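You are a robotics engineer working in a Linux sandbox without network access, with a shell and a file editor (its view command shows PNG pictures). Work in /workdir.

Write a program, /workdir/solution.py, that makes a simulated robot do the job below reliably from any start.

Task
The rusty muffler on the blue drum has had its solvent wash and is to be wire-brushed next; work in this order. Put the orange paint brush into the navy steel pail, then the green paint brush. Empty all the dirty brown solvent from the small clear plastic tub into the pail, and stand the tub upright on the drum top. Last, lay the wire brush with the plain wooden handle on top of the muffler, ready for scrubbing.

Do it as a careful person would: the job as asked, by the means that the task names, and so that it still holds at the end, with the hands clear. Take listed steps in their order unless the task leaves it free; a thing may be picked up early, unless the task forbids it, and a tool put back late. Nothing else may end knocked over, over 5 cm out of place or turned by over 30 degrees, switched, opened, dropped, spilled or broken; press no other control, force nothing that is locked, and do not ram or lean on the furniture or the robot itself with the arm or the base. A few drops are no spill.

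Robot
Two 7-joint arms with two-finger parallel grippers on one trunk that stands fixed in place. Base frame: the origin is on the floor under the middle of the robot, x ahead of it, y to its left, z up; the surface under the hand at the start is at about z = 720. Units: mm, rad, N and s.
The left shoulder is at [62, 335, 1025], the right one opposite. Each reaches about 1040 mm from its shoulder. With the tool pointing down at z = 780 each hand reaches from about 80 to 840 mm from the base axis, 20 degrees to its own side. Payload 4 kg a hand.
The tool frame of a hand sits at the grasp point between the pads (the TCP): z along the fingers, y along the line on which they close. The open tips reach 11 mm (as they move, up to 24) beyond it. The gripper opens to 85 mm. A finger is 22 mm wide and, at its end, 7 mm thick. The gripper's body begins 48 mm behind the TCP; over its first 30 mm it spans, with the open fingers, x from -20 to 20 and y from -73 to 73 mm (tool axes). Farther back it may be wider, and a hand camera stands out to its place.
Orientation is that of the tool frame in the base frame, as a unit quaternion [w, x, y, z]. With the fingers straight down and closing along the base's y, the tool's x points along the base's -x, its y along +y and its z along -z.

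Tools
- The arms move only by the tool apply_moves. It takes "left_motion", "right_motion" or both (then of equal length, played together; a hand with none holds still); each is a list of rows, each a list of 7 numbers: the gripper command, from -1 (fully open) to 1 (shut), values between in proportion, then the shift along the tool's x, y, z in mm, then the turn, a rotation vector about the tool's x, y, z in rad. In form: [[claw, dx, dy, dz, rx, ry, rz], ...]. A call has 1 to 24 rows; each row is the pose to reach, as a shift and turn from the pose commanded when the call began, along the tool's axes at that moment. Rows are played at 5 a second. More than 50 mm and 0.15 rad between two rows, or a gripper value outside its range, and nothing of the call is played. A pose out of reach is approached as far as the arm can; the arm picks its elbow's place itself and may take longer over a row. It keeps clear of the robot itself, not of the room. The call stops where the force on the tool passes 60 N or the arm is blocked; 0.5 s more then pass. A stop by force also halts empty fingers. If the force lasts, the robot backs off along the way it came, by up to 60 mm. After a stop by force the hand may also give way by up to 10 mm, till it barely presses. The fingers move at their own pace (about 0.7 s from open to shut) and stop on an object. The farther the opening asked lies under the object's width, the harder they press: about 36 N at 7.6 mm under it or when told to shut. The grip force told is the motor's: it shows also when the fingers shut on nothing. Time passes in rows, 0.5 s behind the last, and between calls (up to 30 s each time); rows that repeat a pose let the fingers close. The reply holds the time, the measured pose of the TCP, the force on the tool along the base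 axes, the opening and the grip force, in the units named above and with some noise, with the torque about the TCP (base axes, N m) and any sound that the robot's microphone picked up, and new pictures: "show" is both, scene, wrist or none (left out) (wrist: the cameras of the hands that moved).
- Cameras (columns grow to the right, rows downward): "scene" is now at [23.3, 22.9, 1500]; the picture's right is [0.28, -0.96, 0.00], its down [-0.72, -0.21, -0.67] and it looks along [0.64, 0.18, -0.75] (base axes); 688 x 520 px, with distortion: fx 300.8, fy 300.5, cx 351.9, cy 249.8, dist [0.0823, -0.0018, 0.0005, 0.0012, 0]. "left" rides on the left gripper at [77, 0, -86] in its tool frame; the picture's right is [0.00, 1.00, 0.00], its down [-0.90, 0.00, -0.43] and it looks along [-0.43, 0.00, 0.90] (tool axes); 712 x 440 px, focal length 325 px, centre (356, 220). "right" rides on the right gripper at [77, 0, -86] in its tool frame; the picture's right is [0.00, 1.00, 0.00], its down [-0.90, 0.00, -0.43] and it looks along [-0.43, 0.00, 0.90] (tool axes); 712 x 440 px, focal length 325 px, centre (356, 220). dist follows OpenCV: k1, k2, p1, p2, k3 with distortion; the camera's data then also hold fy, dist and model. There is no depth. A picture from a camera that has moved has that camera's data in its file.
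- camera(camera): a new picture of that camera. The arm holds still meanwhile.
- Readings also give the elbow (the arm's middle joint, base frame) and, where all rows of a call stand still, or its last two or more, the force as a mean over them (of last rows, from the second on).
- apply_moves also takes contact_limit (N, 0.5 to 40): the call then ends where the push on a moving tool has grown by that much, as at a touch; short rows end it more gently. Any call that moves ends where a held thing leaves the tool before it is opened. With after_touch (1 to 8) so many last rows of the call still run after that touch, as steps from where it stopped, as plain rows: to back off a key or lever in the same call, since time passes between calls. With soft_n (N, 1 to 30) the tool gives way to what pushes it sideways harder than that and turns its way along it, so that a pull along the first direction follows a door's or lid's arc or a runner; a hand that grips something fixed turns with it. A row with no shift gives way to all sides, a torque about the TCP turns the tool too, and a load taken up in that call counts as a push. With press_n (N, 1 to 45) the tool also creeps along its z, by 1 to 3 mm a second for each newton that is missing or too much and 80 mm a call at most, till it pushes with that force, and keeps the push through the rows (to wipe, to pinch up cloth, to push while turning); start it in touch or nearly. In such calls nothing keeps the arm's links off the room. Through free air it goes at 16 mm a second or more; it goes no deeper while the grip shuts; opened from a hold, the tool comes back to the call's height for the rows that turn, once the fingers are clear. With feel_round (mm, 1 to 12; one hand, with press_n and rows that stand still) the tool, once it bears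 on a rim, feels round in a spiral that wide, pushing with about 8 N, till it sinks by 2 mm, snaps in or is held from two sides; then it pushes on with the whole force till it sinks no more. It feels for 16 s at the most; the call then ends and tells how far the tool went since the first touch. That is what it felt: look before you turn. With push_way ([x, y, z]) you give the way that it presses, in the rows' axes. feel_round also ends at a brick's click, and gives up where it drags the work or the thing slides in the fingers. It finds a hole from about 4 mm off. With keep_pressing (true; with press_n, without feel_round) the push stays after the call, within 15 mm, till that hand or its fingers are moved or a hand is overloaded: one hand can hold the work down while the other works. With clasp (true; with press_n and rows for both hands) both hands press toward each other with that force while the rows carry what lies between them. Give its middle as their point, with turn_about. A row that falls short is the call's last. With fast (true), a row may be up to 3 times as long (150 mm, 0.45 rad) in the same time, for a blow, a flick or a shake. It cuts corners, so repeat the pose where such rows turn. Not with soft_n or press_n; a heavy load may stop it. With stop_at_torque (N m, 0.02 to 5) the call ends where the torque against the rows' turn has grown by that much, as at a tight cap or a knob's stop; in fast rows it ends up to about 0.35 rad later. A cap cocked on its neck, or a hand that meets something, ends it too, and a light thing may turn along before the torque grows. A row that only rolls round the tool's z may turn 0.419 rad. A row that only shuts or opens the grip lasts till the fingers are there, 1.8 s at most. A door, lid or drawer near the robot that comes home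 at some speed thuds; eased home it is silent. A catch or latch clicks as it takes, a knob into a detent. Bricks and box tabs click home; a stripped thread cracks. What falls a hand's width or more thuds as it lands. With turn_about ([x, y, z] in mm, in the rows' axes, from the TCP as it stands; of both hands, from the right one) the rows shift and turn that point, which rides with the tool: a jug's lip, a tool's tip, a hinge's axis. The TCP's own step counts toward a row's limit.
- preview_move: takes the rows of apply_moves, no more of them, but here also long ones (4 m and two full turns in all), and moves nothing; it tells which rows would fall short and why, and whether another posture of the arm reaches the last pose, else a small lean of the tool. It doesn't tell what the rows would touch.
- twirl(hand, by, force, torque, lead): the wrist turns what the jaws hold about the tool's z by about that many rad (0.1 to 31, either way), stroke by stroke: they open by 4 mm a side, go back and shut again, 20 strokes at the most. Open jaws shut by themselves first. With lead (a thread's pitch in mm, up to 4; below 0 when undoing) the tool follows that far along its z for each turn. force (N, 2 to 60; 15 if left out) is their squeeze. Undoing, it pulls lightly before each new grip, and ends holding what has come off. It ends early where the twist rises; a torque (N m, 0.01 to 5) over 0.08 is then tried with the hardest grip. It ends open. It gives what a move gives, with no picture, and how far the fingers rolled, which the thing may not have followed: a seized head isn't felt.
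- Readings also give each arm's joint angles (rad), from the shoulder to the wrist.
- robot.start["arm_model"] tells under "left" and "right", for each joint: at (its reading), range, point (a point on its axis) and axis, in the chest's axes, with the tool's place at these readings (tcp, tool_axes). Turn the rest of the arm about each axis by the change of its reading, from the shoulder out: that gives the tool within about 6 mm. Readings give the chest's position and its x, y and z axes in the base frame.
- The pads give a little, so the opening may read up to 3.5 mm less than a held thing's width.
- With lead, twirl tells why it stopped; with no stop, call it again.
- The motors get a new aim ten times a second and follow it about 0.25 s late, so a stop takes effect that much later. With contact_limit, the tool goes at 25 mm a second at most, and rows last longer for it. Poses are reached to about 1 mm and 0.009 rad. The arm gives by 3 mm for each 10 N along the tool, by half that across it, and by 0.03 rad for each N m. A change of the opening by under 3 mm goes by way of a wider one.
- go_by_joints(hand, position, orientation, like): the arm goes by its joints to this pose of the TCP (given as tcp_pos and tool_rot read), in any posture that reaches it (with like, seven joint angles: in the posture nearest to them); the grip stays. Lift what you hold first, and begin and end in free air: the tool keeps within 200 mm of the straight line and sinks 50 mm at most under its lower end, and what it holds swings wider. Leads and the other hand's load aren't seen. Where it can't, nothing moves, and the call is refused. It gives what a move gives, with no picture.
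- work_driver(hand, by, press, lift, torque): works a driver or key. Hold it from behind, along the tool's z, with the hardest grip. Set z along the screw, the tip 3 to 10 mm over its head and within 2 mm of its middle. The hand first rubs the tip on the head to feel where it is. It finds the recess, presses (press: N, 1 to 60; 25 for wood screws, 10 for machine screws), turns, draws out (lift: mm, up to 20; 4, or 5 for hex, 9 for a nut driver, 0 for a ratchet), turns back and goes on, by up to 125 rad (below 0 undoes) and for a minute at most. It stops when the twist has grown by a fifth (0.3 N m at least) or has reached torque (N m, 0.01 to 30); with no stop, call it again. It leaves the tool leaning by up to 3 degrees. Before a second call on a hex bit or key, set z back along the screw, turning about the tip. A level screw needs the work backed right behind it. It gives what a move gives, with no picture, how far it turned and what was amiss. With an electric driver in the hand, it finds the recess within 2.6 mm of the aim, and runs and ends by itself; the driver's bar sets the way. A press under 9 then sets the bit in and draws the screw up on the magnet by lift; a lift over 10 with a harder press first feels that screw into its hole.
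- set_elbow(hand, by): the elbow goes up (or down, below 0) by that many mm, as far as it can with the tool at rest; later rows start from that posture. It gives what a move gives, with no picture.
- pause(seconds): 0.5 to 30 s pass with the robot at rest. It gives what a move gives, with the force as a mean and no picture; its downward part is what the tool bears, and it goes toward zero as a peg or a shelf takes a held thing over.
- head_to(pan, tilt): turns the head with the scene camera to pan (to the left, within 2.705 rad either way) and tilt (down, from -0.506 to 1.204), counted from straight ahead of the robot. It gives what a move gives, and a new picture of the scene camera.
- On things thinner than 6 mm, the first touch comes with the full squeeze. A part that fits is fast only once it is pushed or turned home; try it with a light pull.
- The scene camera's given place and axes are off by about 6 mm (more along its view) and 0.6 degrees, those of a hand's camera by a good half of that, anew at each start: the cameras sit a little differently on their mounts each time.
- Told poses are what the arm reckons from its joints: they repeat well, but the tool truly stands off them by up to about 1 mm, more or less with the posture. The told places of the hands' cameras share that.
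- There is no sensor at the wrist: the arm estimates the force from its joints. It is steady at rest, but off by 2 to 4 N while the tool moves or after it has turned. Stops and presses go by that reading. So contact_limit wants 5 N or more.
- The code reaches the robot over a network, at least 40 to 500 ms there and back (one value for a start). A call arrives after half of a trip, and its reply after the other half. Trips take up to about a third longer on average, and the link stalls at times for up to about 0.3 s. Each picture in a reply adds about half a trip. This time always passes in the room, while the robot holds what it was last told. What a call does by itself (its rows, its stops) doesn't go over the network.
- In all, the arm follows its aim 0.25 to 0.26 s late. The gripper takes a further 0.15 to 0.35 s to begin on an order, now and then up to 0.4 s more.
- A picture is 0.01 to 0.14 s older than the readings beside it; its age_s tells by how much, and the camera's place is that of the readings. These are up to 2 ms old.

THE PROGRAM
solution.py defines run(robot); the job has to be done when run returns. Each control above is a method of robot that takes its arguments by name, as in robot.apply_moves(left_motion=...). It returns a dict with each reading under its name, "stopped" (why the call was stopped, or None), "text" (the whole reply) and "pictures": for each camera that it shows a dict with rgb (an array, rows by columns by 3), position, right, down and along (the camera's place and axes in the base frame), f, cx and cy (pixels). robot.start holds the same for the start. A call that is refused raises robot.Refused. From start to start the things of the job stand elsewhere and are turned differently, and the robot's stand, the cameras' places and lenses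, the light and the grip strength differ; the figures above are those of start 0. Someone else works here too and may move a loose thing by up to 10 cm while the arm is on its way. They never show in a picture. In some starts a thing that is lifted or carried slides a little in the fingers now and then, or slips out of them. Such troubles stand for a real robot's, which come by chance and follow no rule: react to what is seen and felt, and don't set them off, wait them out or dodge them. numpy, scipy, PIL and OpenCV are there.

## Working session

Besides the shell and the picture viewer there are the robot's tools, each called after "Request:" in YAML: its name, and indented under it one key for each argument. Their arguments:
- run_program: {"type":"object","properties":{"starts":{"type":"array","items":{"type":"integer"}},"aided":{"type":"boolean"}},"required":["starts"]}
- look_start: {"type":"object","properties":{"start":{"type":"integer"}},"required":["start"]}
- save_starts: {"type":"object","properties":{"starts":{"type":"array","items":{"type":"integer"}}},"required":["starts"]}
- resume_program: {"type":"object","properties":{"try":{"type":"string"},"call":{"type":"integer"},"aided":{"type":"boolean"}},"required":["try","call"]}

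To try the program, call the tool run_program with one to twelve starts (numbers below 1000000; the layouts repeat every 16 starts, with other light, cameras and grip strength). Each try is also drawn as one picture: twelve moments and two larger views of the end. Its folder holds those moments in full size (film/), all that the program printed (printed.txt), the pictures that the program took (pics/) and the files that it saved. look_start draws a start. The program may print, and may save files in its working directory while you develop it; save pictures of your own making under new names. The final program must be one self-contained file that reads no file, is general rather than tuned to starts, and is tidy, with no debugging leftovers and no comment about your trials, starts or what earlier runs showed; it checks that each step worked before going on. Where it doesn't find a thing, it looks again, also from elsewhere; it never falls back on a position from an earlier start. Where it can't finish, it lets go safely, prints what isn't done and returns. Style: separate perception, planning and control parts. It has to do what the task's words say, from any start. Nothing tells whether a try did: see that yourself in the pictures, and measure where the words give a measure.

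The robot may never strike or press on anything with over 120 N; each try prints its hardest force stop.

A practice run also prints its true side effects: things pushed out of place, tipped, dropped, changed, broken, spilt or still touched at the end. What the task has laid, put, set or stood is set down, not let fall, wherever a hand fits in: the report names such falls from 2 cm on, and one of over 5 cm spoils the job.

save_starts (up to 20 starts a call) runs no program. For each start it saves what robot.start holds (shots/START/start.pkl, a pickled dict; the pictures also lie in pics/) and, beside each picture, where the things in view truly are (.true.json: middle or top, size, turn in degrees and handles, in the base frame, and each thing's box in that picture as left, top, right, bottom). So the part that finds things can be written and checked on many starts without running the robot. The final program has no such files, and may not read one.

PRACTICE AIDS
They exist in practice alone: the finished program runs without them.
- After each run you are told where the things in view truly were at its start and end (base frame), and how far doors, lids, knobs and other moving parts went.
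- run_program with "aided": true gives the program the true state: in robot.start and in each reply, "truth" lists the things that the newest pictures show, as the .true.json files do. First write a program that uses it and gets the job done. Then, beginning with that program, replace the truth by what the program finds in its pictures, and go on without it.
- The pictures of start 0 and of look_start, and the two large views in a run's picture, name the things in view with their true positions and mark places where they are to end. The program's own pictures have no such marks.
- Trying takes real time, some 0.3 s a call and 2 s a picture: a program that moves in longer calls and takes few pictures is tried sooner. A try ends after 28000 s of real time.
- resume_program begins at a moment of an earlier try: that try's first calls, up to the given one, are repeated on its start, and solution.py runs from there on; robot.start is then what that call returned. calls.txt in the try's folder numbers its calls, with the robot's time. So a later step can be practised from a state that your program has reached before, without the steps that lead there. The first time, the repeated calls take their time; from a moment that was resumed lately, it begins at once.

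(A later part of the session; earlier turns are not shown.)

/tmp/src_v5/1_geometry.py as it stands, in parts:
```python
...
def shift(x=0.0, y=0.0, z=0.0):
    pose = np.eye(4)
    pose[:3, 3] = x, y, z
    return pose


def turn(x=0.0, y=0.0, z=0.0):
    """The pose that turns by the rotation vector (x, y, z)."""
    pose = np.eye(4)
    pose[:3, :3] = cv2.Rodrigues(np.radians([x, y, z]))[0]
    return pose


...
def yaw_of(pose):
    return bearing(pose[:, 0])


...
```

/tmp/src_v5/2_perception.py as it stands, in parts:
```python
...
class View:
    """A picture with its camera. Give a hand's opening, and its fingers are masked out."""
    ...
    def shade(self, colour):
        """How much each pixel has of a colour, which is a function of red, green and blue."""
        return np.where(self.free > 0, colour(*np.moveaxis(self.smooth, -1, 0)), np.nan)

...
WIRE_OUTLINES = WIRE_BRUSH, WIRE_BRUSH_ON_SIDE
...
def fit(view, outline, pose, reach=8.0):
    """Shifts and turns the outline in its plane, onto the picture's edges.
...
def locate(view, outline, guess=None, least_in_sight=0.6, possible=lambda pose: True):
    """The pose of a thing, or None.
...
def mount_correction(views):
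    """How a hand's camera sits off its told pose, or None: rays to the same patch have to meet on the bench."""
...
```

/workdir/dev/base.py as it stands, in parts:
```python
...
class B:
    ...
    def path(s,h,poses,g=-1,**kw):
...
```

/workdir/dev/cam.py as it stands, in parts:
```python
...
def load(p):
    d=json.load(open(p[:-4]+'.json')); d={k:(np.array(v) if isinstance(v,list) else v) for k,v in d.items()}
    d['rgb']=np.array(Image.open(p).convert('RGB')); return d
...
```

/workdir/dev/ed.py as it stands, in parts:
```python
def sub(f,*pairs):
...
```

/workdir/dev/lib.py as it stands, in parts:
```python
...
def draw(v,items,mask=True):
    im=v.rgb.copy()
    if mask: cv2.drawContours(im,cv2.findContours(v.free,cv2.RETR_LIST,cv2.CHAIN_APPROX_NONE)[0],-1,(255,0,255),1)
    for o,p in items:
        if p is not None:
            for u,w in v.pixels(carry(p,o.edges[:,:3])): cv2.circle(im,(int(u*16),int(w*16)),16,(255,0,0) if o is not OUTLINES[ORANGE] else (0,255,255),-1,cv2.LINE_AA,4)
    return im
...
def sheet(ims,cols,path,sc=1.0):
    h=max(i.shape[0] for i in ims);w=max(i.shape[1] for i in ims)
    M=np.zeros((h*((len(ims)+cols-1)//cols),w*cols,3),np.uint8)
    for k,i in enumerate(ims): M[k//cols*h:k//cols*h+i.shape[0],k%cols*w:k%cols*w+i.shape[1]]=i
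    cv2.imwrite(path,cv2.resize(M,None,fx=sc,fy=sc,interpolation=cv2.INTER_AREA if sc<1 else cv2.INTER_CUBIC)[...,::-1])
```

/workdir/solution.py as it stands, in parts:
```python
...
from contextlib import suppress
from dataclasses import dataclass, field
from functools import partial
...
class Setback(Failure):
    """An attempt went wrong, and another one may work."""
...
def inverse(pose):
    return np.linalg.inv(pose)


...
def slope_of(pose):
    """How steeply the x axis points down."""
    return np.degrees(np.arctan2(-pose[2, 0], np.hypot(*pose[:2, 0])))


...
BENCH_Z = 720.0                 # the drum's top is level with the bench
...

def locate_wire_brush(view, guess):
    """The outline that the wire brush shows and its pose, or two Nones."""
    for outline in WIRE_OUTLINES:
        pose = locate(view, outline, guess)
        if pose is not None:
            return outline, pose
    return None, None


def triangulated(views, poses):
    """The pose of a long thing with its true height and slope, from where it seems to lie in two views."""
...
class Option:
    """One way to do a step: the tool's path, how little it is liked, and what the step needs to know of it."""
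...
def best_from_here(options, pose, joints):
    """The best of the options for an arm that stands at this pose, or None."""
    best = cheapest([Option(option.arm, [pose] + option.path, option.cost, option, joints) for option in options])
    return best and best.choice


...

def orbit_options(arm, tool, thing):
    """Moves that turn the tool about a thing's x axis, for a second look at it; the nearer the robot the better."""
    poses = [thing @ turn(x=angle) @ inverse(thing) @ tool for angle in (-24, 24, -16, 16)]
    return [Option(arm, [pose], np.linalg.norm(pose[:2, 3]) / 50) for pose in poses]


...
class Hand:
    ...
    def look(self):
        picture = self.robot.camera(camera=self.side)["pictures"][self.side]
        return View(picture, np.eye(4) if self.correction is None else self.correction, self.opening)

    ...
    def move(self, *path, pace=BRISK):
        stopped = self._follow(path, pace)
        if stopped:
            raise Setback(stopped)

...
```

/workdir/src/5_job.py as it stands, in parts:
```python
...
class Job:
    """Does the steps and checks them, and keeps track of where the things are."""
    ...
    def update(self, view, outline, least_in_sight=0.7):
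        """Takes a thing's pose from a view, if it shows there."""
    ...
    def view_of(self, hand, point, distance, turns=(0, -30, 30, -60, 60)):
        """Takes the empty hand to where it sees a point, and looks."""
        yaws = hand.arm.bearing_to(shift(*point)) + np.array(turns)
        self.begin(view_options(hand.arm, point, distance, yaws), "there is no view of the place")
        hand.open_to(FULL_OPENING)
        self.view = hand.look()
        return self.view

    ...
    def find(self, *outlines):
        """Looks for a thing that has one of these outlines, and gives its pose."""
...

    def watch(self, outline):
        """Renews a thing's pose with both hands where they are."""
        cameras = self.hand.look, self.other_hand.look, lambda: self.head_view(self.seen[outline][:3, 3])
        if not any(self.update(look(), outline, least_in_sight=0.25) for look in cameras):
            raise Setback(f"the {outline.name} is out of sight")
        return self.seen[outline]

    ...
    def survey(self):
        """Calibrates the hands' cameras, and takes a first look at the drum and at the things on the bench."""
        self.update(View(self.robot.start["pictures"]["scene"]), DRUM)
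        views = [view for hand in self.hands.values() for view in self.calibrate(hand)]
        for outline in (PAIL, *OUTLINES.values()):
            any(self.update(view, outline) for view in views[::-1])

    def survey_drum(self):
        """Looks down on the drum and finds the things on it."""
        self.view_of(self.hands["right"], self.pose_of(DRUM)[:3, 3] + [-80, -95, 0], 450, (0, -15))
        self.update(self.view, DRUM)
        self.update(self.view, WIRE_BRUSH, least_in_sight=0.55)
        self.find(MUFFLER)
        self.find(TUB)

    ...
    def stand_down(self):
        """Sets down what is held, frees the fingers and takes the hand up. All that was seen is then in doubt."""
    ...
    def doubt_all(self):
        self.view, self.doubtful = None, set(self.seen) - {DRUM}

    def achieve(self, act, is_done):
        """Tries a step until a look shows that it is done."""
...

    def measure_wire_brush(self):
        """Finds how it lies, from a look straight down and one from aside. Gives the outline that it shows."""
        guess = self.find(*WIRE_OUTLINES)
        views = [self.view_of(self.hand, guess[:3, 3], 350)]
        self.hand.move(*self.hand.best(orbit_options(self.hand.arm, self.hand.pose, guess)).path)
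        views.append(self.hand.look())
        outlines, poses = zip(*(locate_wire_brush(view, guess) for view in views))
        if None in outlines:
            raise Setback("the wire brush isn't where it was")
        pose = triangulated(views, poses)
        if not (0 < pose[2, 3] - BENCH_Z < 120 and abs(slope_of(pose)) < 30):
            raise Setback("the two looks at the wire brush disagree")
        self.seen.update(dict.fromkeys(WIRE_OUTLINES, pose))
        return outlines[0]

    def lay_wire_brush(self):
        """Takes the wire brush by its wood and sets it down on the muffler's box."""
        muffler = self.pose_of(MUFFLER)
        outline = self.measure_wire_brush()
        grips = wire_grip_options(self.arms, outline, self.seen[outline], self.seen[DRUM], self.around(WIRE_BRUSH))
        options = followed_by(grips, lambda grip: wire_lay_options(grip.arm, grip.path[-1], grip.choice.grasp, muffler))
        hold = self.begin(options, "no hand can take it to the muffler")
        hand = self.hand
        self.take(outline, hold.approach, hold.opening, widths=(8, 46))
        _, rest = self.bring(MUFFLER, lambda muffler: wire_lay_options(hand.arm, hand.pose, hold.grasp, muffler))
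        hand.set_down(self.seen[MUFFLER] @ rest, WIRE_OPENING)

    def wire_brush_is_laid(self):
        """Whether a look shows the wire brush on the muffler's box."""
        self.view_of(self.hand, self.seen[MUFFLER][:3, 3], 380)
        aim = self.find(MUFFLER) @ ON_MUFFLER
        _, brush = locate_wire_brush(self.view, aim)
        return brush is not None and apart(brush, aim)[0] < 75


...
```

```bash
cd /workdir && sed -n 52,85p runs/061_start8027/calls.txt | cut -c1-200; ls runs/061_start8027/pics | grep png | tr '\n' ' '; ls runs/061_start8027/film; cat dev/trace.py; cat dev/resume_hook.py; cat dev/mont.py
```

```text
52 138.3 s apply_moves
53 138.7 s camera
54 143.8 s apply_moves
55 145.5 s apply_moves
56 147.4 s apply_moves
57 150.3 s apply_moves
58 152.1 s go_by_joints
59 154.2 s apply_moves
60 154.6 s camera
61 158.6 s go_by_joints
62 160.7 s apply_moves
63 162.9 s apply_moves
64 163.2 s camera
65 165.3 s apply_moves
66 165.6 s camera
67 171.6 s apply_moves
68 172.0 s camera
69 174.2 s apply_moves
70 175.5 s apply_moves
71 177.8 s apply_moves
72 181.6 s apply_moves
73 183.2 s apply_moves
74 184.7 s apply_moves
75 188.1 s go_by_joints
76 190.2 s apply_moves
77 190.6 s camera
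78 194.7 s go_by_joints
79 195.1 s camera
80 199.4 s go_by_joints
81 200.7 s apply_moves
82 201.1 s camera
83 203.4 s apply_moves
84 204.8 s go_by_joints
85 205.1 s camera
000_left.png 000_right.png 000_scene.png 004_left.png 007_left.png 009_left.png 012_left.png 017_right.png 020_right.png 022_right.png 025_right.png 030_right.png 033_right.png 038_right.png 041_right.png 044_right.png 051_right.png 054_right.png 057_right.png 065_right.png 069_right.png 071_right.png 080_right.png 085_right.png 087_right.png 090_right.png 100_right.png 103_right.png 106_right.png 109_right.png 113_right.png 118_left.png 123_right.png 126_right.png 00_0s.png
01_30s.png
02_42s.png
03_69s.png
04_82s.png
05_100s.png
06_112s.png
07_134s.png
08_152s.png
09_182s.png
10_205s.png
11_239s.png


# ---- practice tracer
import time as _time, json as _json, traceback as _tb
_log=open('log.txt','w',buffering=1); _vw=open('views.jsonl','w',buffering=1); _S={'n':0,'truth':{}, 't':0}
def _L(*a): print(*a,file=_log)
def _P(p): return 'None' if p is None else f"[{p[0,3]:.1f} {p[1,3]:.1f} {p[2,3]:.1f} yaw {yaw_of(p):.1f} slope {np.degrees(np.arcsin(np.clip(-p[2,0],-1,1))):.1f}]"
class _R:
    def __init__(s,r): s.r=r; s.start=r.start; s.Refused=r.Refused; s.last=r.start
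    def __getattr__(s,n):
        def f(**k):
            _S['n']+=1
            try: r=getattr(s.r,n)(**k)
            except s.r.Refused as e: _L(_S['n'],n,'REFUSED',e); raise
            h=k.get('hand') or ('left' if 'left_motion' in k else 'right')
            if n in('apply_moves','go_by_joints'):
                s.last=r
                snd=[l for l in r['text'].split('\n') if 'sound' in l or 'heard' in l]
                _L(_S['n'],r['time'],h[0].upper(),'J' if n[0]=='g' else ('F' if 'contact_limit' in k else 'M')+str(len(k[h+'_motion'])),r[h+'_tcp_pos'],'op',r[h+'_opening'],'f',r[h+'_ft_force'],'q',np.round(r[h+'_joint angles'],1).tolist(),('STOP '+r['stopped'][:90]) if r['stopped'] else '',*snd)
                if 'contact_limit' in k and not r['stopped']:
                    o=[l for l in r['text'].split('\n') if not l.startswith(('left_','right_','time','chest','head')) and 'joints allow' not in l]
                    if o: _L('      text',o)
            else: _L(_S['n'],n,k)
            for t in r.get('truth') or []:
                if 'yaw' not in t: continue
                v=(t['centre'],t['yaw'],t['tilt'],t['foot_top_z'])
                if 'bolt' in t['name']: continue
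                if _S['truth'].get(t['name'],v)!=v:
                    ex=''
                    for h in('left','right'):
                        d=np.array(t['centre'])-s.last[h+'_tcp_pos']
                        if np.linalg.norm(d)<110: ex='  in hand '+str(Rotation.from_quat(np.roll(s.last[h+'_tool_rot'],-1)).inv().apply(d).round().astype(int).tolist())
                    _L('      T',t['name'],*v,ex)
                _S['truth'][t['name']]=v
            for c,p in (r.get('pictures') or {}).items():
                print(_json.dumps({'call':_S['n'],'cam':c,'pos':list(map(float,p['position'])),'opening':s.last.get(c+'_opening'),'tcp':s.last.get(c+'_tcp_pos'),'rot':s.last.get(c+'_tool_rot'),'truth':r.get('truth'),'where':[x.name for x in _tb.extract_stack() if 'solution' in x.filename][2:-1]}),file=_vw)
            return r
        return f
def _wrap(name,show):
    g=globals(); o=g[name]
    def w(*a,**k):
        t=_time.process_time(); r=o(*a,**k); _L('   >',name,show(a,r),f'{_time.process_time()-t:.1f}s'); return r
    g[name]=w
def _q(v,o,p):
    if p is None: return ''
    f=fit(v,o,p); return f' {f[2]:.2f}/{f[1]:.2f}'
_wrap('locate',lambda a,r:a[1].name+' '+_P(r)+_q(a[0],a[1],r if r is not None else (a[2] if len(a)>2 else None)))
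_wrap('mount_correction',lambda a,r:'None' if r is None else _json.dumps(np.r_[r[:3,3],np.degrees(Rotation.from_matrix(r[:3,:3]).as_rotvec())].round(3).tolist()))
_wrap('cheapest',lambda a,r:f'{len(a[0])} '+('None' if r is None else f'{r.arm.side} cost {r.cost:.2f}+{r.arm.path_costs([r.joints],np.array([r.path]))[0]:.2f} end {_P(r.path[-1])}'))
for _n in ('heading_in_pail','held_pose','solvent_left'):
    if _n in globals(): _wrap(_n,lambda a,r:_P(r) if isinstance(r,np.ndarray) else str(r))
_si=Setback.__init__
def _si2(s,*a): _L('   !! SETBACK',*a); _si(s,*a)
Setback.__init__=_si2
_run=run
def run(robot):
    t=_time.time()
    try: _run(_R(robot))
    finally: _L('real',round(_time.time()-t))

_run3=run
def run(robot):
    robot.start['pictures']['scene']=robot.head_to(pan=0.28,tilt=0.84)['pictures']['scene']
    _run3(robot)
import sys
from PIL import Image, ImageDraw
out=sys.argv[1]; cols=int(sys.argv[2]); sc=float(sys.argv[3]); fs=sys.argv[4:]
ims=[Image.open(f).convert('RGB') for f in fs]
w=int(max(i.width for i in ims)*sc);h=int(max(i.height for i in ims)*sc)
rows=(len(ims)+cols-1)//cols
M=Image.new('RGB',(w*cols,h*rows))
for k,i in enumerate(ims):
    j=i.resize((int(i.width*sc),int(i.height*sc)),Image.LANCZOS)
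    ImageDraw.Draw(j).text((3,3),'/'.join(fs[k].split('/')[-3:]),fill=(255,255,0))
    M.paste(j,((k%cols)*w,(k//cols)*h))
M.save(out)
```

```bash
cd /workdir && d=runs/061_start8027; python3 dev/mont.py /tmp/m.png 3 0.7 $d/pics/090_right.png $d/film/09_182s.png $d/pics/100_right.png $d/pics/103_right.png $d/pics/113_right.png $d/pics/118_left.png $d/pics/123_right.png $d/film/11_239s.png; ls $d; d=runs/061_start8034; ls $d/pics | grep png | tr '\n' ' '; sed -n 112,175p $d/calls.txt | tr '\n' ';'
```

```text
calls.txt
film
film.png
pics
printed.txt
solution.py
000_left.png 000_right.png 000_scene.png 004_left.png 007_left.png 009_left.png 012_left.png 016_right.png 019_right.png 021_right.png 024_right.png 029_right.png 032_right.png 035_right.png 047_right.png 051_left.png 056_right.png 063_right.png 065_right.png 068_right.png 077_right.png 080_right.png 083_right.png 091_right.png 096_right.png 098_right.png 101_right.png 109_right.png 113_right.png 115_right.png 123_right.png 125_right.png 130_right.png 132_right.png 136_right.png 144_right.png 165_right.png 168_right.png 171_right.png 173_right.png 179_right.png 181_right.png 185_right.png 195_right.png 199_right.png 203_right.png 206_right.png 208_right.png 213_right.png 217_right.png 221_right.png 224_right.png 226_right.png 231_right.png 235_right.png 239_right.png 242_right.png 244_right.png 249_right.png 253_right.png 257_right.png 260_right.png 262_right.png 266_right.png 271_right.png 275_right.png 278_right.png 280_right.png 284_right.png 288_right.png 293_right.png 296_right.png 298_right.png 302_right.png 306_right.png 310_right.png 314_right.png 316_right.png 320_right.png 112 255.6 s apply_moves;113 259.5 s apply_moves;114 263.1 s apply_moves;115 263.3 s camera;116 267.4 s apply_moves;117 272.8 s apply_moves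;118 278.2 s apply_moves;119 280.9 s apply_moves;120 283.1 s apply_moves;121 286.8 s apply_moves;122 290.4 s apply_moves;123 295.1 s apply_moves;124 297.7 s apply_moves;125 301.4 s apply_moves;126 303.4 s apply_moves;127 304.9 s apply_moves;128 306.5 s apply_moves;129 308.1 s apply_moves;130 310.3 s apply_moves;131 313.3 s go_by_joints;132 315.1 s apply_moves;133 315.3 s camera;134 318.7 s go_by_joints;135 319.7 s apply_moves;136 319.8 s camera;137 321.4 s go_by_joints;138 322.5 s apply_moves;139 322.6 s camera;140 324.4 s apply_moves;141 324.5 s camera;142 329.8 s apply_moves;143 338.8 s go_by_joints;144 340.6 s apply_moves;145 342.1 s apply_moves;146 342.2 s camera;147 343.9 s apply_moves;148 344.0 s camera;149 347.5 s apply_moves;150 350.7 s apply_moves;151 350.8 s camera;152 352.7 s apply_moves;153 353.7 s apply_moves;154 356.1 s apply_moves;155 357.4 s apply_moves;156 359.2 s apply_moves;157 364.3 s go_by_joints;158 365.3 s apply_moves;159 367.6 s apply_moves;160 367.7 s camera;161 369.4 s apply_moves;162 370.2 s go_by_joints;163 371.4 s apply_moves;164 371.6 s camera;165 374.0 s apply_moves;166 376.6 s go_by_joints;167 377.6 s apply_moves;168 377.7 s camera;169 381.4 s go_by_joints;170 382.4 s apply_moves;171 382.5 s camera;172 384.4 s apply_moves;173 384.5 s camera;174 386.4 s apply_moves;175 389.7 s go_by_joints;
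```

View /tmp/m.png

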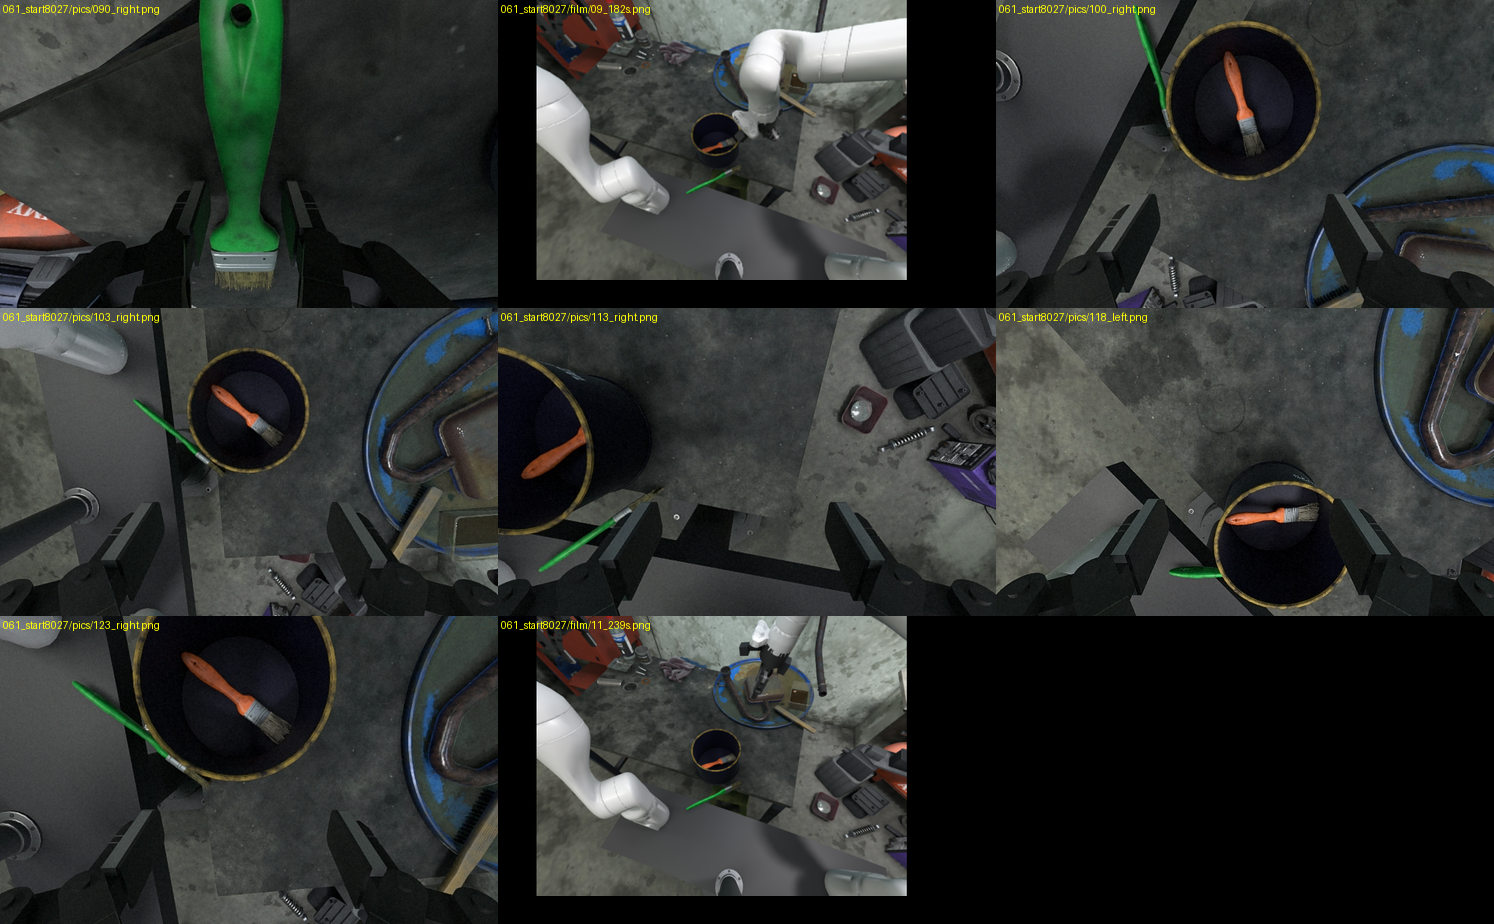

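```bash
cd /workdir && d=runs/061_start8034/pics; python3 dev/mont.py /tmp/m.png 3 0.7 $d/171_right.png $d/185_right.png $d/195_right.png $d/199_right.png $d/203_right.png $d/206_right.png $d/208_right.png $d/224_right.png $d/226_right.png; cat $d/208_right.json; cat dev/lib.py | head -50; cat dev/t45.py | head -40
```

```text
{"position": [611.0, -112.1, 1069.4], "right": [0.1704, -0.9469, 0.2725], "down": [-0.9693, -0.2108, -0.1266], "along": [0.1774, -0.2425, -0.9538], "f": 324.8, "cx": 356.0, "cy": 220.0, "age_s": 0.054}import glob,json,pickle,time,sys
from cam import load
exec(''.join(open(f).read() for f in sorted(glob.glob('/workdir/src/*.py'))))
np.set_printoptions(precision=1,suppress=True,linewidth=170)
def true_poses(things):
    o={}
    for t in things:
        x,y,z=t['centre'];n=t['name'];T=shift(x,y,0)@turn(z=t['yaw'])
        if 'orange' in n:o[OUTLINES[ORANGE]]=T@shift(-13.5,0,z)
        if 'green' in n:o[OUTLINES[GREEN]]=T@shift(-6,0,z)
        if 'pail' in n:o[PAIL]=shift(x,y,PAIL_RIM_Z)
        if 'tub' in n:o[SOLVENT]=o[TUB]=T@turn(z=90)@shift(z=z-29)
        if 'wire' in n:o[WIRE_BRUSH]=T@shift(z=z+10)
        if 'muff' in n:o[MUFFLER]=T@turn(z=66)@shift(4,-47,754.5)@turn(z=24);o[DRUM]=shift(x+31,y-36,DRUM_RIM_Z)
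    return o
def start_truth(n):
    return true_poses([t for c in('scene','left','right') for t in json.load(open(f'/workdir/shots/{n%16}/pics/000_{c}.true.json'))['things']])
def err(o,p,t):
    if p is None: return 'None'
    d=inverse(t)@p
    return f"({d[0,3]:.1f},{d[1,3]:.1f},{wrapped(yaw_of(d),o.period) if o.period else 0:.1f})"
def draw(v,items,mask=True):
    im=v.rgb.copy()
    if mask: cv2.drawContours(im,cv2.findContours(v.free,cv2.RETR_LIST,cv2.CHAIN_APPROX_NONE)[0],-1,(255,0,255),1)
    for o,p in items:
        if p is not None:
            for u,w in v.pixels(carry(p,o.edges[:,:3])): cv2.circle(im,(int(u*16),int(w*16)),16,(255,0,0) if o is not OUTLINES[ORANGE] else (0,255,255),-1,cv2.LINE_AA,4)
    return im
import os,re
def run_views(run):
    """[(file, meta)] of a run's pictures after the start"""
    fs=sorted(f for f in glob.glob(f'/workdir/runs/{run}/pics/*.png') if not os.path.basename(f).startswith('000_'))
    ms=[json.loads(l) for l in open(f'/workdir/runs/{run}/views.jsonl')]
    assert len(fs)==len(ms),(len(fs),len(ms))
    return list(zip(fs,ms))
def run_corr(run):
    c=[json.loads(m) for m in re.findall(r'mount_correction (\[.*\])',open(f'/workdir/runs/{run}/log.txt').read())]
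    return dict(zip(('left','right'),c))
def C6(c): return shift(*c[:3])@turn(*c[3:6])
def view_from(run,f,m,corr=None):
    corr=corr or run_corr(run)
    return View(load(f),C6(corr[m['cam']]) if m['cam'] in corr else np.eye(4),m['opening'])
def sheet(ims,cols,path,sc=1.0):
    h=max(i.shape[0] for i in ims);w=max(i.shape[1] for i in ims)
    M=np.zeros((h*((len(ims)+cols-1)//cols),w*cols,3),np.uint8)
    for k,i in enumerate(ims): M[k//cols*h:k//cols*h+i.shape[0],k%cols*w:k%cols*w+i.shape[1]]=i
    cv2.imwrite(path,cv2.resize(M,None,fx=sc,fy=sc,interpolation=cv2.INTER_AREA if sc<1 else cv2.INTER_CUBIC)[...,::-1])
from lib import *
from multiprocessing import Pool
def one(a):
    n,o,dx,dy=a; o=WIRE_OUTLINES[o]
    st=pickle.load(open(f'/workdir/shots/{n}/start.pkl','rb')); arms=[Arm(st,s) for s in('left','right')]; T=start_truth(n)
    around=np.vstack([placed(T[MUFFLER],SHAPES[MUFFLER]),placed(shift(18,11)@T[TUB],TUB_SPHERES)]); c=(T[WIRE_BRUSH]@shift(33))[:3,3]; row=[]; tm=0
    for yaw in (0,20,40,62,75,90,105,120,140):
        b=shift(c[0]+dx,c[1]+dy,748)@turn(z=yaw)@shift(-33)
        if o is not WIRE_BRUSH: b=b@turn(y=6)
        if gap_between(placed(b,SHAPES[WIRE_BRUSH]),around)<-6: row.append('.'); continue
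        t=time.process_time(); g=wire_grip_options(arms,o,b,T[DRUM],around)
        x=best_from_any_posture(followed_by(g,lambda k:wire_lay_options(k.arm,k.path[-1],k.choice.grasp,T[MUFFLER]))); tm=max(tm,time.process_time()-t)
        row.append('NO' if x is None else f"{x.arm.side[0]}{(x.choice.grasp@shift(z=PINCH_DEPTH))[0,3]:.0f}/{wrapped(yaw_of(x.choice.approach)-yaw_of(x.choice.grasp)):.0f}")
    return f"{a} "+' '.join(row)+f' {tm:.0f}s'
A=[(n,o,dx,dy) for n in(5,1) for o in(0,1) for dx,dy in((0,0),(12,-7),(40,-20),(-35,10))]
with Pool(2) as p: print(*p.map(one,A),sep='\n')
```

View /tmp/m.png

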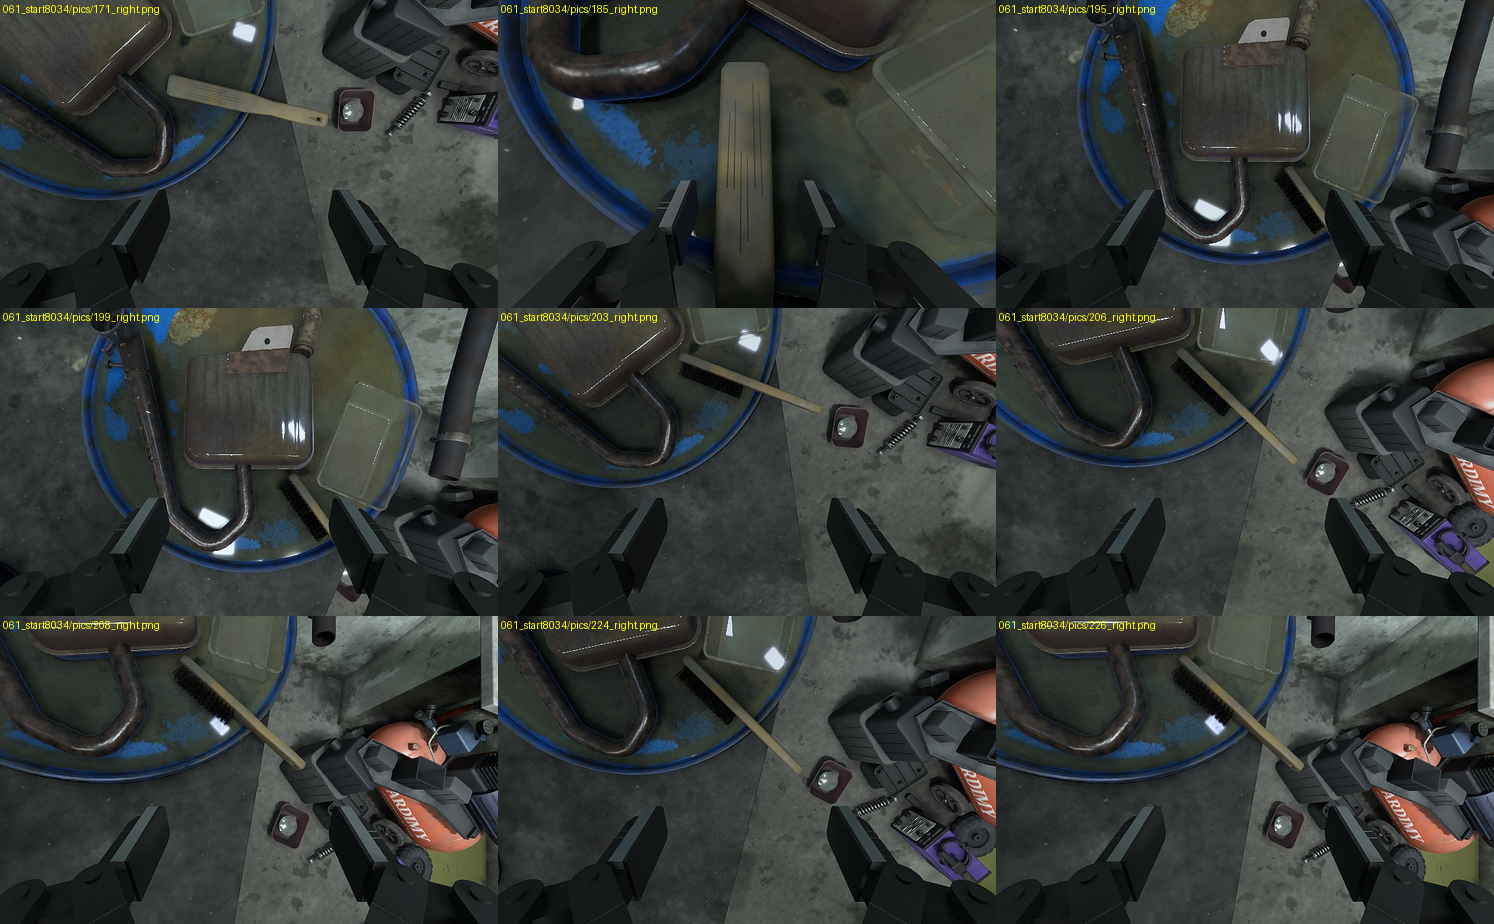

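```bash
cd /workdir/dev && cat > t50.py <<'E'
from lib import *
d='/workdir/runs/061_start8034/pics/'
corr=mount_correction([View(load(d+f'{k:03d}_right.png'),opening=85) for k in (16,19,21,24)])
print(corr[:3,3])
V=lambda k:View(load(d+f'{k:03d}_right.png'),corr,85)
g0=shift(707,-160,748)@turn(z=62)
ims=[]
v=V(203)
for o in WIRE_OUTLINES:
    p=locate(v,o,g0,0.7); print(o.name,None if p is None else (p[:3,3],yaw_of(p),fit(v,o,p)[1:]))
    if p is not None: g=p;break
for k in (203,206,208,224,226):
    v=V(k)
    for o in WIRE_OUTLINES:
        p=locate(v,o,g); f=fit(v,o,g); print(k,o.name,None if p is None else (p[:3,3],yaw_of(p)),'fit',f[0][:3,3],f[1:])
    ims.append(draw(v,[(o,f[0])])[20:260,220:500])
    s=v.shade(pale_wood); s=np.nan_to_num(s,nan=-2); ims.append(np.repeat(np.clip((s+1.8)*150,0,255).astype(np.uint8)[...,None],3,2)[20:260,220:500])
sheet(ims[:6],2,'/tmp/m.png',2)
E
python3 t50.py
```

```text
[ 0.2 -0.4  2.2]
wire brush None
toppled wire brush (array([ 741.9, -181.9,  748. ]), np.float64(59.853016115666684), (np.float64(1.0), np.float64(0.8804347826086957)))
203 wire brush None fit [ 747.  -188.9  748. ] (np.float64(1.0), np.float64(0.45918367346938777))
203 toppled wire brush (array([ 741.9, -182. ,  748. ]), np.float64(59.850412039145816)) fit [ 741.9 -182.   748. ] (np.float64(1.0), np.float64(0.8804347826086957))
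206 wire brush None fit [ 742.5 -192.6  748. ] (np.float64(1.0), np.float64(0.45918367346938777))
206 toppled wire brush (array([ 743.8, -175.5,  748. ]), np.float64(59.44092786380828)) fit [ 743.8 -175.5  748. ] (np.float64(1.0), np.float64(0.9130434782608695))
208 wire brush None fit [ 752.4 -176.9  748. ] (np.float64(1.0), np.float64(0.47959183673469385))
208 toppled wire brush None fit [ 749.3 -173.7  748. ] (np.float64(1.0), np.float64(0.717391304347826))
224 wire brush None fit [ 744.7 -188.4  748. ] (np.float64(1.0), np.float64(0.47959183673469385))
224 toppled wire brush (array([ 738.7, -183.8,  748. ]), np.float64(59.383912263907334)) fit [ 738.7 -183.8  748. ] (np.float64(1.0), np.float64(0.8586956521739131))
226 wire brush None fit [ 752.1 -176.9  748. ] (np.float64(1.0), np.float64(0.45918367346938777))
226 toppled wire brush None fit [ 748.9 -173.8  748. ] (np.float64(1.0), np.float64(0.6739130434782609))
```

View /tmp/m.png

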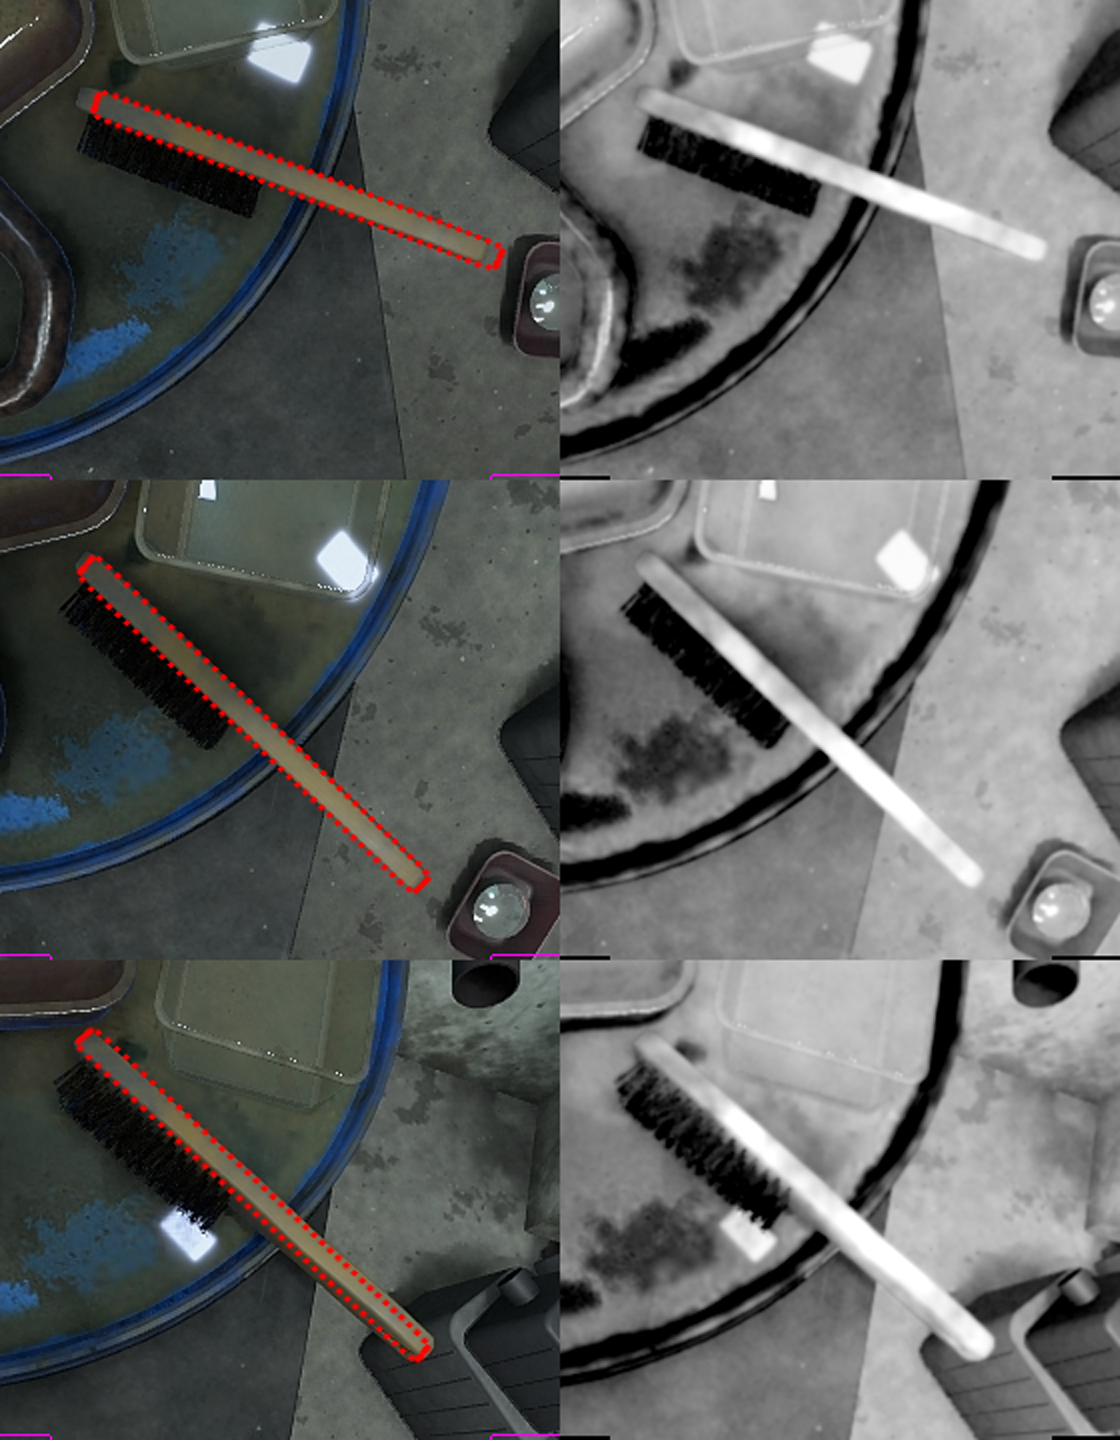

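```bash
cd /workdir && cat dev/slip_hook.py dev/wire_hook.py dev/only_wire.py; for f in $(grep -l "slipped" runs/*/log.txt); do echo "== $f $(grep -c _SLIP $(dirname $f)/solution.py)"; grep -B1 "SETBACK it slipped" $f | grep -v "SETBACK\|^--" | sed 's/ f \[.*STOP/ STOP/' | cut -c1-130; done | tail -90
```

```text
def run(robot):
    robot.start.setdefault("arm_model", None)
    hand = Hand.__new__(Hand)
    hand.robot, hand.side, hand.readings, hand.asked_opening, hand.held_width, hand.trail = robot, "right", robot.start, ASK, None, []
    a = hand.pose; b = shift(z=108.7) @ a; c = shift(130, 202, 0) @ shift(*b[:3, 3]) @ turn(z=-20) @ shift(*-b[:3, 3]) @ b
    t = np.arange(1, 19) / 18; s = t * t * (3 - 2 * t) * 348.7
    poses = [blend(a, b, x / 108.7) if x < 108.7 else blend(b, c, (x - 108.7) / 240) for x in s]
    def say():
        r = hand.readings
        print(r["time"], r["right_tcp_pos"], r["right_opening"], [(t["centre"], t["yaw"]) for t in r.get("truth", []) if "wire" in t["name"]][:1])
    say()
    hand._play(poses[:K], show="both"); say()
    for k in range(K, K + 3):
        hand._play(poses[k:k + 1], show="both"); say()

def run(robot):
    robot.start['pictures']['scene']=robot.head_to(pan=0.28,tilt=0.84)['pictures']['scene']
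    job=Job(robot); job.survey(); job.survey_drum()
    if FORCE:
        global WIRE_SKEWS
        WIRE_SKEWS=FORCE; job.arms=job.arms[1:]
    take=job.take
    def take2(o,g,op,widths):
        print(o.name,job.hand.side,job.seen[o][:3,3].round(),round(yaw_of(job.seen[o])),'grasp',g[:3,3].round(),round(yaw_of(g)),op); take(o,g,op,widths); print('held',job.hand.opening); job.hand.look()
    job.take=take2
    job.achieve(job.lay_wire_brush,job.wire_brush_is_laid); job.stand_down()

# ---- practice: wire brush only, with one drop
_ach=Job.achieve
def _ach2(s,act,done):
    if getattr(act,'__name__','')=='lay_wire_brush':
        s.survey_drum(); s.seen[TUB]=s.pose_of(SOLVENT); _ach(s,act,done)
Job.achieve=_ach2
_grip=Hand.grip
def _grip2(s,*a):
    _grip(s,*a)
    if not _S.get('dropped'):
        _S['dropped']=1
        rng=np.random.default_rng(int(abs(s.pose[1,3])*10))
        roll=rng.choice([-80,80,-65,65]); up=rng.uniform(65,70); back=rng.uniform(-5,12)
        d=s.pose[:3,2]*[1,1,0]; d/=np.linalg.norm(d); p=s.pose[:3,3]
        _L('DROP',roll,up,back)
        s.move(shift(z=up)@s.pose,pace=GENTLE)
        s.move(shift(*(p-back*d+[0,0,up]))@turn(*d*roll)@shift(*-s.pose[:3,3])@s.pose,pace=STEADY)
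        s.open_to(80.0)
        raise Setback('dropped on purpose')
Hand.grip=_grip2
== runs/008_start4/log.txt 0
      T orange paint brush [477.0, 85.0, 726.0] -93.0 0 [720.0, 733.0]   in hand [-9, 0, 62]
== runs/008_start5/log.txt 0
      T orange paint brush [521.0, -7.0, 726.0] -107.0 0 [720.0, 733.0]   in hand [-1, 0, 62]
== runs/009_start10/log.txt 0
      T orange paint brush [547.0, -7.0, 726.0] -88.0 0 [720.0, 733.0]   in hand [-2, 0, 61]
== runs/009_start11/log.txt 0
      T green paint brush [350.0, -33.0, 726.0] -22.0 0 [720.0, 733.0]   in hand [6, 2, 61]
== runs/009_start3/log.txt 0
      T green paint brush [366.0, -13.0, 726.0] -147.0 0 [720.0, 733.0] 
== runs/009_start5/log.txt 0
      T wooden wire brush [760.0, -128.0, 752.0] 46.0 89 [719.0, 785.0] 
== runs/010_start6/log.txt 0
      T wooden wire brush [752.0, -92.0, 742.0] 44.0 46 [719.0, 765.0] 
== runs/011_start6/log.txt 0
      T wooden wire brush [788.0, -123.0, 738.0] 67.0 0 [720.0, 756.0] 
== runs/013_start19/log.txt 0
      T orange paint brush [506.0, 55.0, 726.0] -90.0 180 [720.0, 733.0] 
== runs/013_start20/log.txt 0
      T green paint brush [350.0, -24.0, 726.0] -100.0 0 [720.0, 733.0] 
      T green paint brush [334.0, 28.0, 726.0] -101.0 0 [720.0, 733.0]   in hand [15, 0, 61]
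== runs/017_start28/log.txt 0
      T green paint brush [348.0, -83.0, 726.0] 28.0 0 [720.0, 733.0]   in hand [9, 0, 59]
== runs/018_start37/log.txt 0
      T orange paint brush [518.0, -13.0, 726.0] -107.0 0 [720.0, 733.0]   in hand [-6, 0, 61]
== runs/034_start51/log.txt 0
      T orange paint brush [499.0, 39.0, 726.0] -90.0 0 [720.0, 733.0]   in hand [-6, -1, 62]
```

```bash
cd /workdir && cmp solution.py /tmp/clean_v6.py && echo same; cp /tmp/clean_v6.py dev/clean_v6.py; cat dev/ed.py dev/cam.py dev/ends.py; ls runs | tail -40 | tr '\n' ' '; nproc; for f in $(grep -l "slipped" runs/*/printed.txt); do echo -n "$(basename $(dirname $f)):$(grep -c slipped $f) "; done
```

```text
same
def sub(f,*pairs):
    import glob
    f=glob.glob(f'/workdir/src/{f}*')[0] if len(f)==1 else f
    s=open(f).read()
    for a,b in zip(pairs[::2],pairs[1::2]):
        assert s.count(a)==1,(f,a,s.count(a))
        s=s.replace(a,b)
    open(f,'w').write(s)
import json,numpy as np,cv2
from PIL import Image
def load(p):
    d=json.load(open(p[:-4]+'.json')); d={k:(np.array(v) if isinstance(v,list) else v) for k,v in d.items()}
    d['rgb']=np.array(Image.open(p).convert('RGB')); return d
def proj(c,P):
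    P=np.atleast_2d(P)-c['position']; z=P@c['along']; x=P@c['right']/z; y=P@c['down']/z
    if 'dist' in c:
        k1,k2,p1,p2,k3=c['dist']; r=x*x+y*y; s=1+k1*r+k2*r*r+k3*r**3
        x,y=x*s+2*p1*x*y+p2*(r+2*x*x),y*s+p1*(r+2*y*y)+2*p2*x*y
    return np.c_[c['cx']+c['f']*x,c['cy']+c.get('fy',c['f'])*y]
def ray(c,u,v):
    d=c['along']+c['right']*(u-c['cx'])/c['f']+c['down']*(v-c['cy'])/c['f']; return d/np.linalg.norm(d)
def onz(c,u,v,z):
    d=ray(c,u,v); return c['position']+d*(z-c['position'][2])/d[2]
def tri(obs):
    A=np.zeros((3,3));b=np.zeros(3)
    for c,u,v in obs:
        d=ray(c,u,v);M=np.eye(3)-np.outer(d,d);A+=M;b+=M@c['position']
    p=np.linalg.solve(A,b); return p,[np.round(proj(c,p)[0]-[u,v],1) for c,u,v in obs]
def ortho(c,x0,x1,y0,y1,z,res=1.):
    xs=np.arange(x1,x0,-res);ys=np.arange(y1,y0,-res)
    X,Y=np.meshgrid(xs,ys,indexing='ij');uv=proj(c,np.c_[X.ravel(),Y.ravel(),np.full(X.size,z)]).astype(np.float32)
    return cv2.remap(c['rgb'],uv[:,0].reshape(X.shape),uv[:,1].reshape(X.shape),cv2.INTER_CUBIC)
import sys,glob,re
from PIL import Image, ImageDraw
ds=sorted(glob.glob(f'runs/{sys.argv[1]}_*'),key=lambda s:int(re.search(r'start(\d+)',s)[1]))
W,H=480,230
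M=Image.new('RGB',(W*3,H*((len(ds)+2)//3)))
for k,d in enumerate(ds):
    a=Image.open(sorted(glob.glob(d+'/pics/*.png'))[-1]).convert('RGB').crop((70,0,650,400)).resize((333,230),Image.LANCZOS)
    b=Image.open(sorted(glob.glob(d+'/film/*.png'))[-1]).convert('RGB').crop((240,70,400,320)).resize((147,230),Image.LANCZOS)
    M.paste(b,(k%3*W,k//3*H)); M.paste(a,(k%3*W+147,k//3*H)); ImageDraw.Draw(M).text((k%3*W+3,k//3*H+3),d[5:],fill='yellow')
M.save('/tmp/m.png')
055_start6022 056_start6022 057_start7008 057_start7009 057_start7010 057_start7011 057_start7012 057_start7013 057_start7014 057_start7015 057_start7016 057_start7017 057_start7018 057_start7019 058_start7014 059_start7014 060_start8012 060_start8013 060_start8014 060_start8015 060_start8016 060_start8017 060_start8018 060_start8019 060_start8020 060_start8021 060_start8022 060_start8023 061_start8024 061_start8025 061_start8026 061_start8027 061_start8028 061_start8029 061_start8030 061_start8031 061_start8032 061_start8033 061_start8034 061_start8035 2
008_start4:1 008_start5:1 009_start10:1 009_start11:1 009_start3:1 009_start5:1 010_start6:1 011_start6:1 013_start19:1 013_start20:2 017_start28:1 018_start37:1 019_start105:1 019_start108:1 019_start109:1 019_start111:1 034_start51:1 039_start116:1 039_start120:1 045_start4012:1 045_start5008:2 048_start6000:4 048_start6026:1 057_start7011:1 057_start7013:1 057_start7014:1 057_start7016:2 057_start7019:1 059_start7014:1 060_start8015:1 060_start8017:1 061_start8027:1 061_start8030:1 061_start8031:1 061_start8033:1 061_start8034:2 
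```

```bash
cd /workdir && python3 - <<'E'
import sys; sys.path.insert(0,'dev')
from ed import sub
sub('1',"from dataclasses import dataclass, field","from dataclasses import dataclass, field, replace")
sub('3','''def orbit_options(arm, tool, thing):
    """Moves that turn the tool about a thing's x axis, for a second look at it; the nearer the robot the better."""
    poses = [thing @ turn(x=angle) @ inverse(thing) @ tool for angle in (-24, 24, -16, 16)]
    return [Option(arm, [pose], np.linalg.norm(pose[:2, 3]) / 50) for pose in poses]
''','''def side_viewpoints(tool, thing):
    """The tool turned about a thing's x axis, for other looks at it; those nearest to the robot first."""
    poses = [thing @ turn(x=angle) @ inverse(thing) @ tool for angle in (-24, 24, -16, 16)]
    return sorted(poses, key=lambda pose: np.linalg.norm(pose[:2, 3]))
''')
s=open('src/5_job.py').read()
a=s.index('    def measure_wire_brush'); b=s.index('    def lay_wire_brush')
s=s[:a]+s[b:]
s=s.replace("outline = self.measure_wire_brush()","outline = self.measure(WIRE_OUTLINES)")
s=s.replace("_, brush = locate_wire_brush(self.view, aim)","_, brush = locate_any(self.view, WIRE_OUTLINES, aim)")
s=s.replace('''    def watch(self, outline):''','''    def measure(self, outlines):
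        """Finds how a long thing lies, from a look straight down and one from aside. Gives the outline it shows."""
        guess = self.find(*outlines)
        above = self.view_of(self.hand, guess[:3, 3], 350)
        outline, first = locate_any(above, outlines, guess)
        if outline is None:
            raise Setback(f"the {outlines[0].name} isn't where it was")
        hand = self.hand
        for place in side_viewpoints(hand.pose, first):
            if best_from_here([Option(hand.arm, [place])], hand.pose, hand.joints):
                hand.move(place)
                aside = hand.look()
                _, second = locate_any(aside, (*outlines, replace(outline, enough=0.55)), first)
                pose = None if second is None else triangulated((above, aside), (first, second))
                if pose is not None and 0 < pose[2, 3] - BENCH_Z < 120 and abs(slope_of(pose)) < 30:
                    self.seen.update(dict.fromkeys(outlines, pose))
                    return outline
        raise Setback(f"the looks at the {outline.name} disagree")

    def watch(self, outline):''')
open('src/5_job.py','w').write(s)
sub('2','''def locate_wire_brush(view, guess):
    """The outline that the wire brush shows and its pose, or two Nones."""
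    for outline in WIRE_OUTLINES:''','''def locate_any(view, outlines, guess):
    """The first of a thing's outlines that shows and its pose, or two Nones."""
    for outline in outlines:''')
E
cat > dev/wire_resume.py <<'E'

# ---- practice: go on with the wire brush from a resumed moment
def _run(robot):
    robot.start['pictures']['scene']=robot.head_to(pan=0.28,tilt=0.84)['pictures']['scene']
    job=Job(robot); job.survey(); job.survey_drum()
    job.seen.update(dict.fromkeys(WIRE_OUTLINES,shift(707,-160,748)@turn(z=62))); job.doubt_all()
    job.achieve(job.lay_wire_brush,job.wire_brush_is_laid); job.stand_down(); print('Done')
E
dev/build.sh; cat dev/wire_resume.py >> solution.py; cat dev/lg.sh
```

```text
1657 solution.py
#!/bin/bash
# lg.sh run pattern before after
grep -B${3:-10} -A${4:-5} -m${5:-1} -E "$2" /workdir/runs/$1/log.txt | sed 's/ q \[[^]]*\]//; s/ paint brush//; s/\.0\b//g; s/^ *//; s/stopped in row/row/' | grep -v "^[0-9]* camera" | cut -c1-170
```

Request:
resume_program:
  try: "061_start8034"
  call: 160
  aided: true

```text
start 8034: the program ran to its end; ended at 552 s after 89 calls; force stops 0; side effects: none; picture: runs/062_start8034/film.png
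truly, at the start (base frame, mm): orange paint brush middle [507.0, -112.0, 726.0], turned 107.0 degrees; navy steel pail middle [372.0, 306.0, 795.0], turned 171.0 degrees; green paint brush middle [340.0, -88.0, 726.0], turned -81.0 degrees; clear plastic tub middle [876.0, -165.0, 749.0], turned -89.0 degrees; wooden wire brush middle [707.0, -160.0, 738.0], turned 62.0 degrees; rusty muffler middle [869.0, 86.0, 767.0], turned -66.0 degrees
truly, at the end (base frame, mm): orange paint brush middle [370.0, 306.0, 753.0], turned -87.0 degrees; navy steel pail middle [372.0, 306.0, 795.0], turned 171.0 degrees; green paint brush middle [378.0, 307.0, 804.0], turned -165.0 degrees; clear plastic tub middle [896.0, -153.0, 749.0], turned -88.0 degrees; wooden wire brush middle [852.0, 32.0, 800.0], turned 52.0 degrees; rusty muffler middle [869.0, 86.0, 767.0], turned -66.0 degrees; dirty old bolt middle [858.0, 288.0, 727.0], turned -70.0 degrees
Trying again: it slipped out of the fingers.
Done
```

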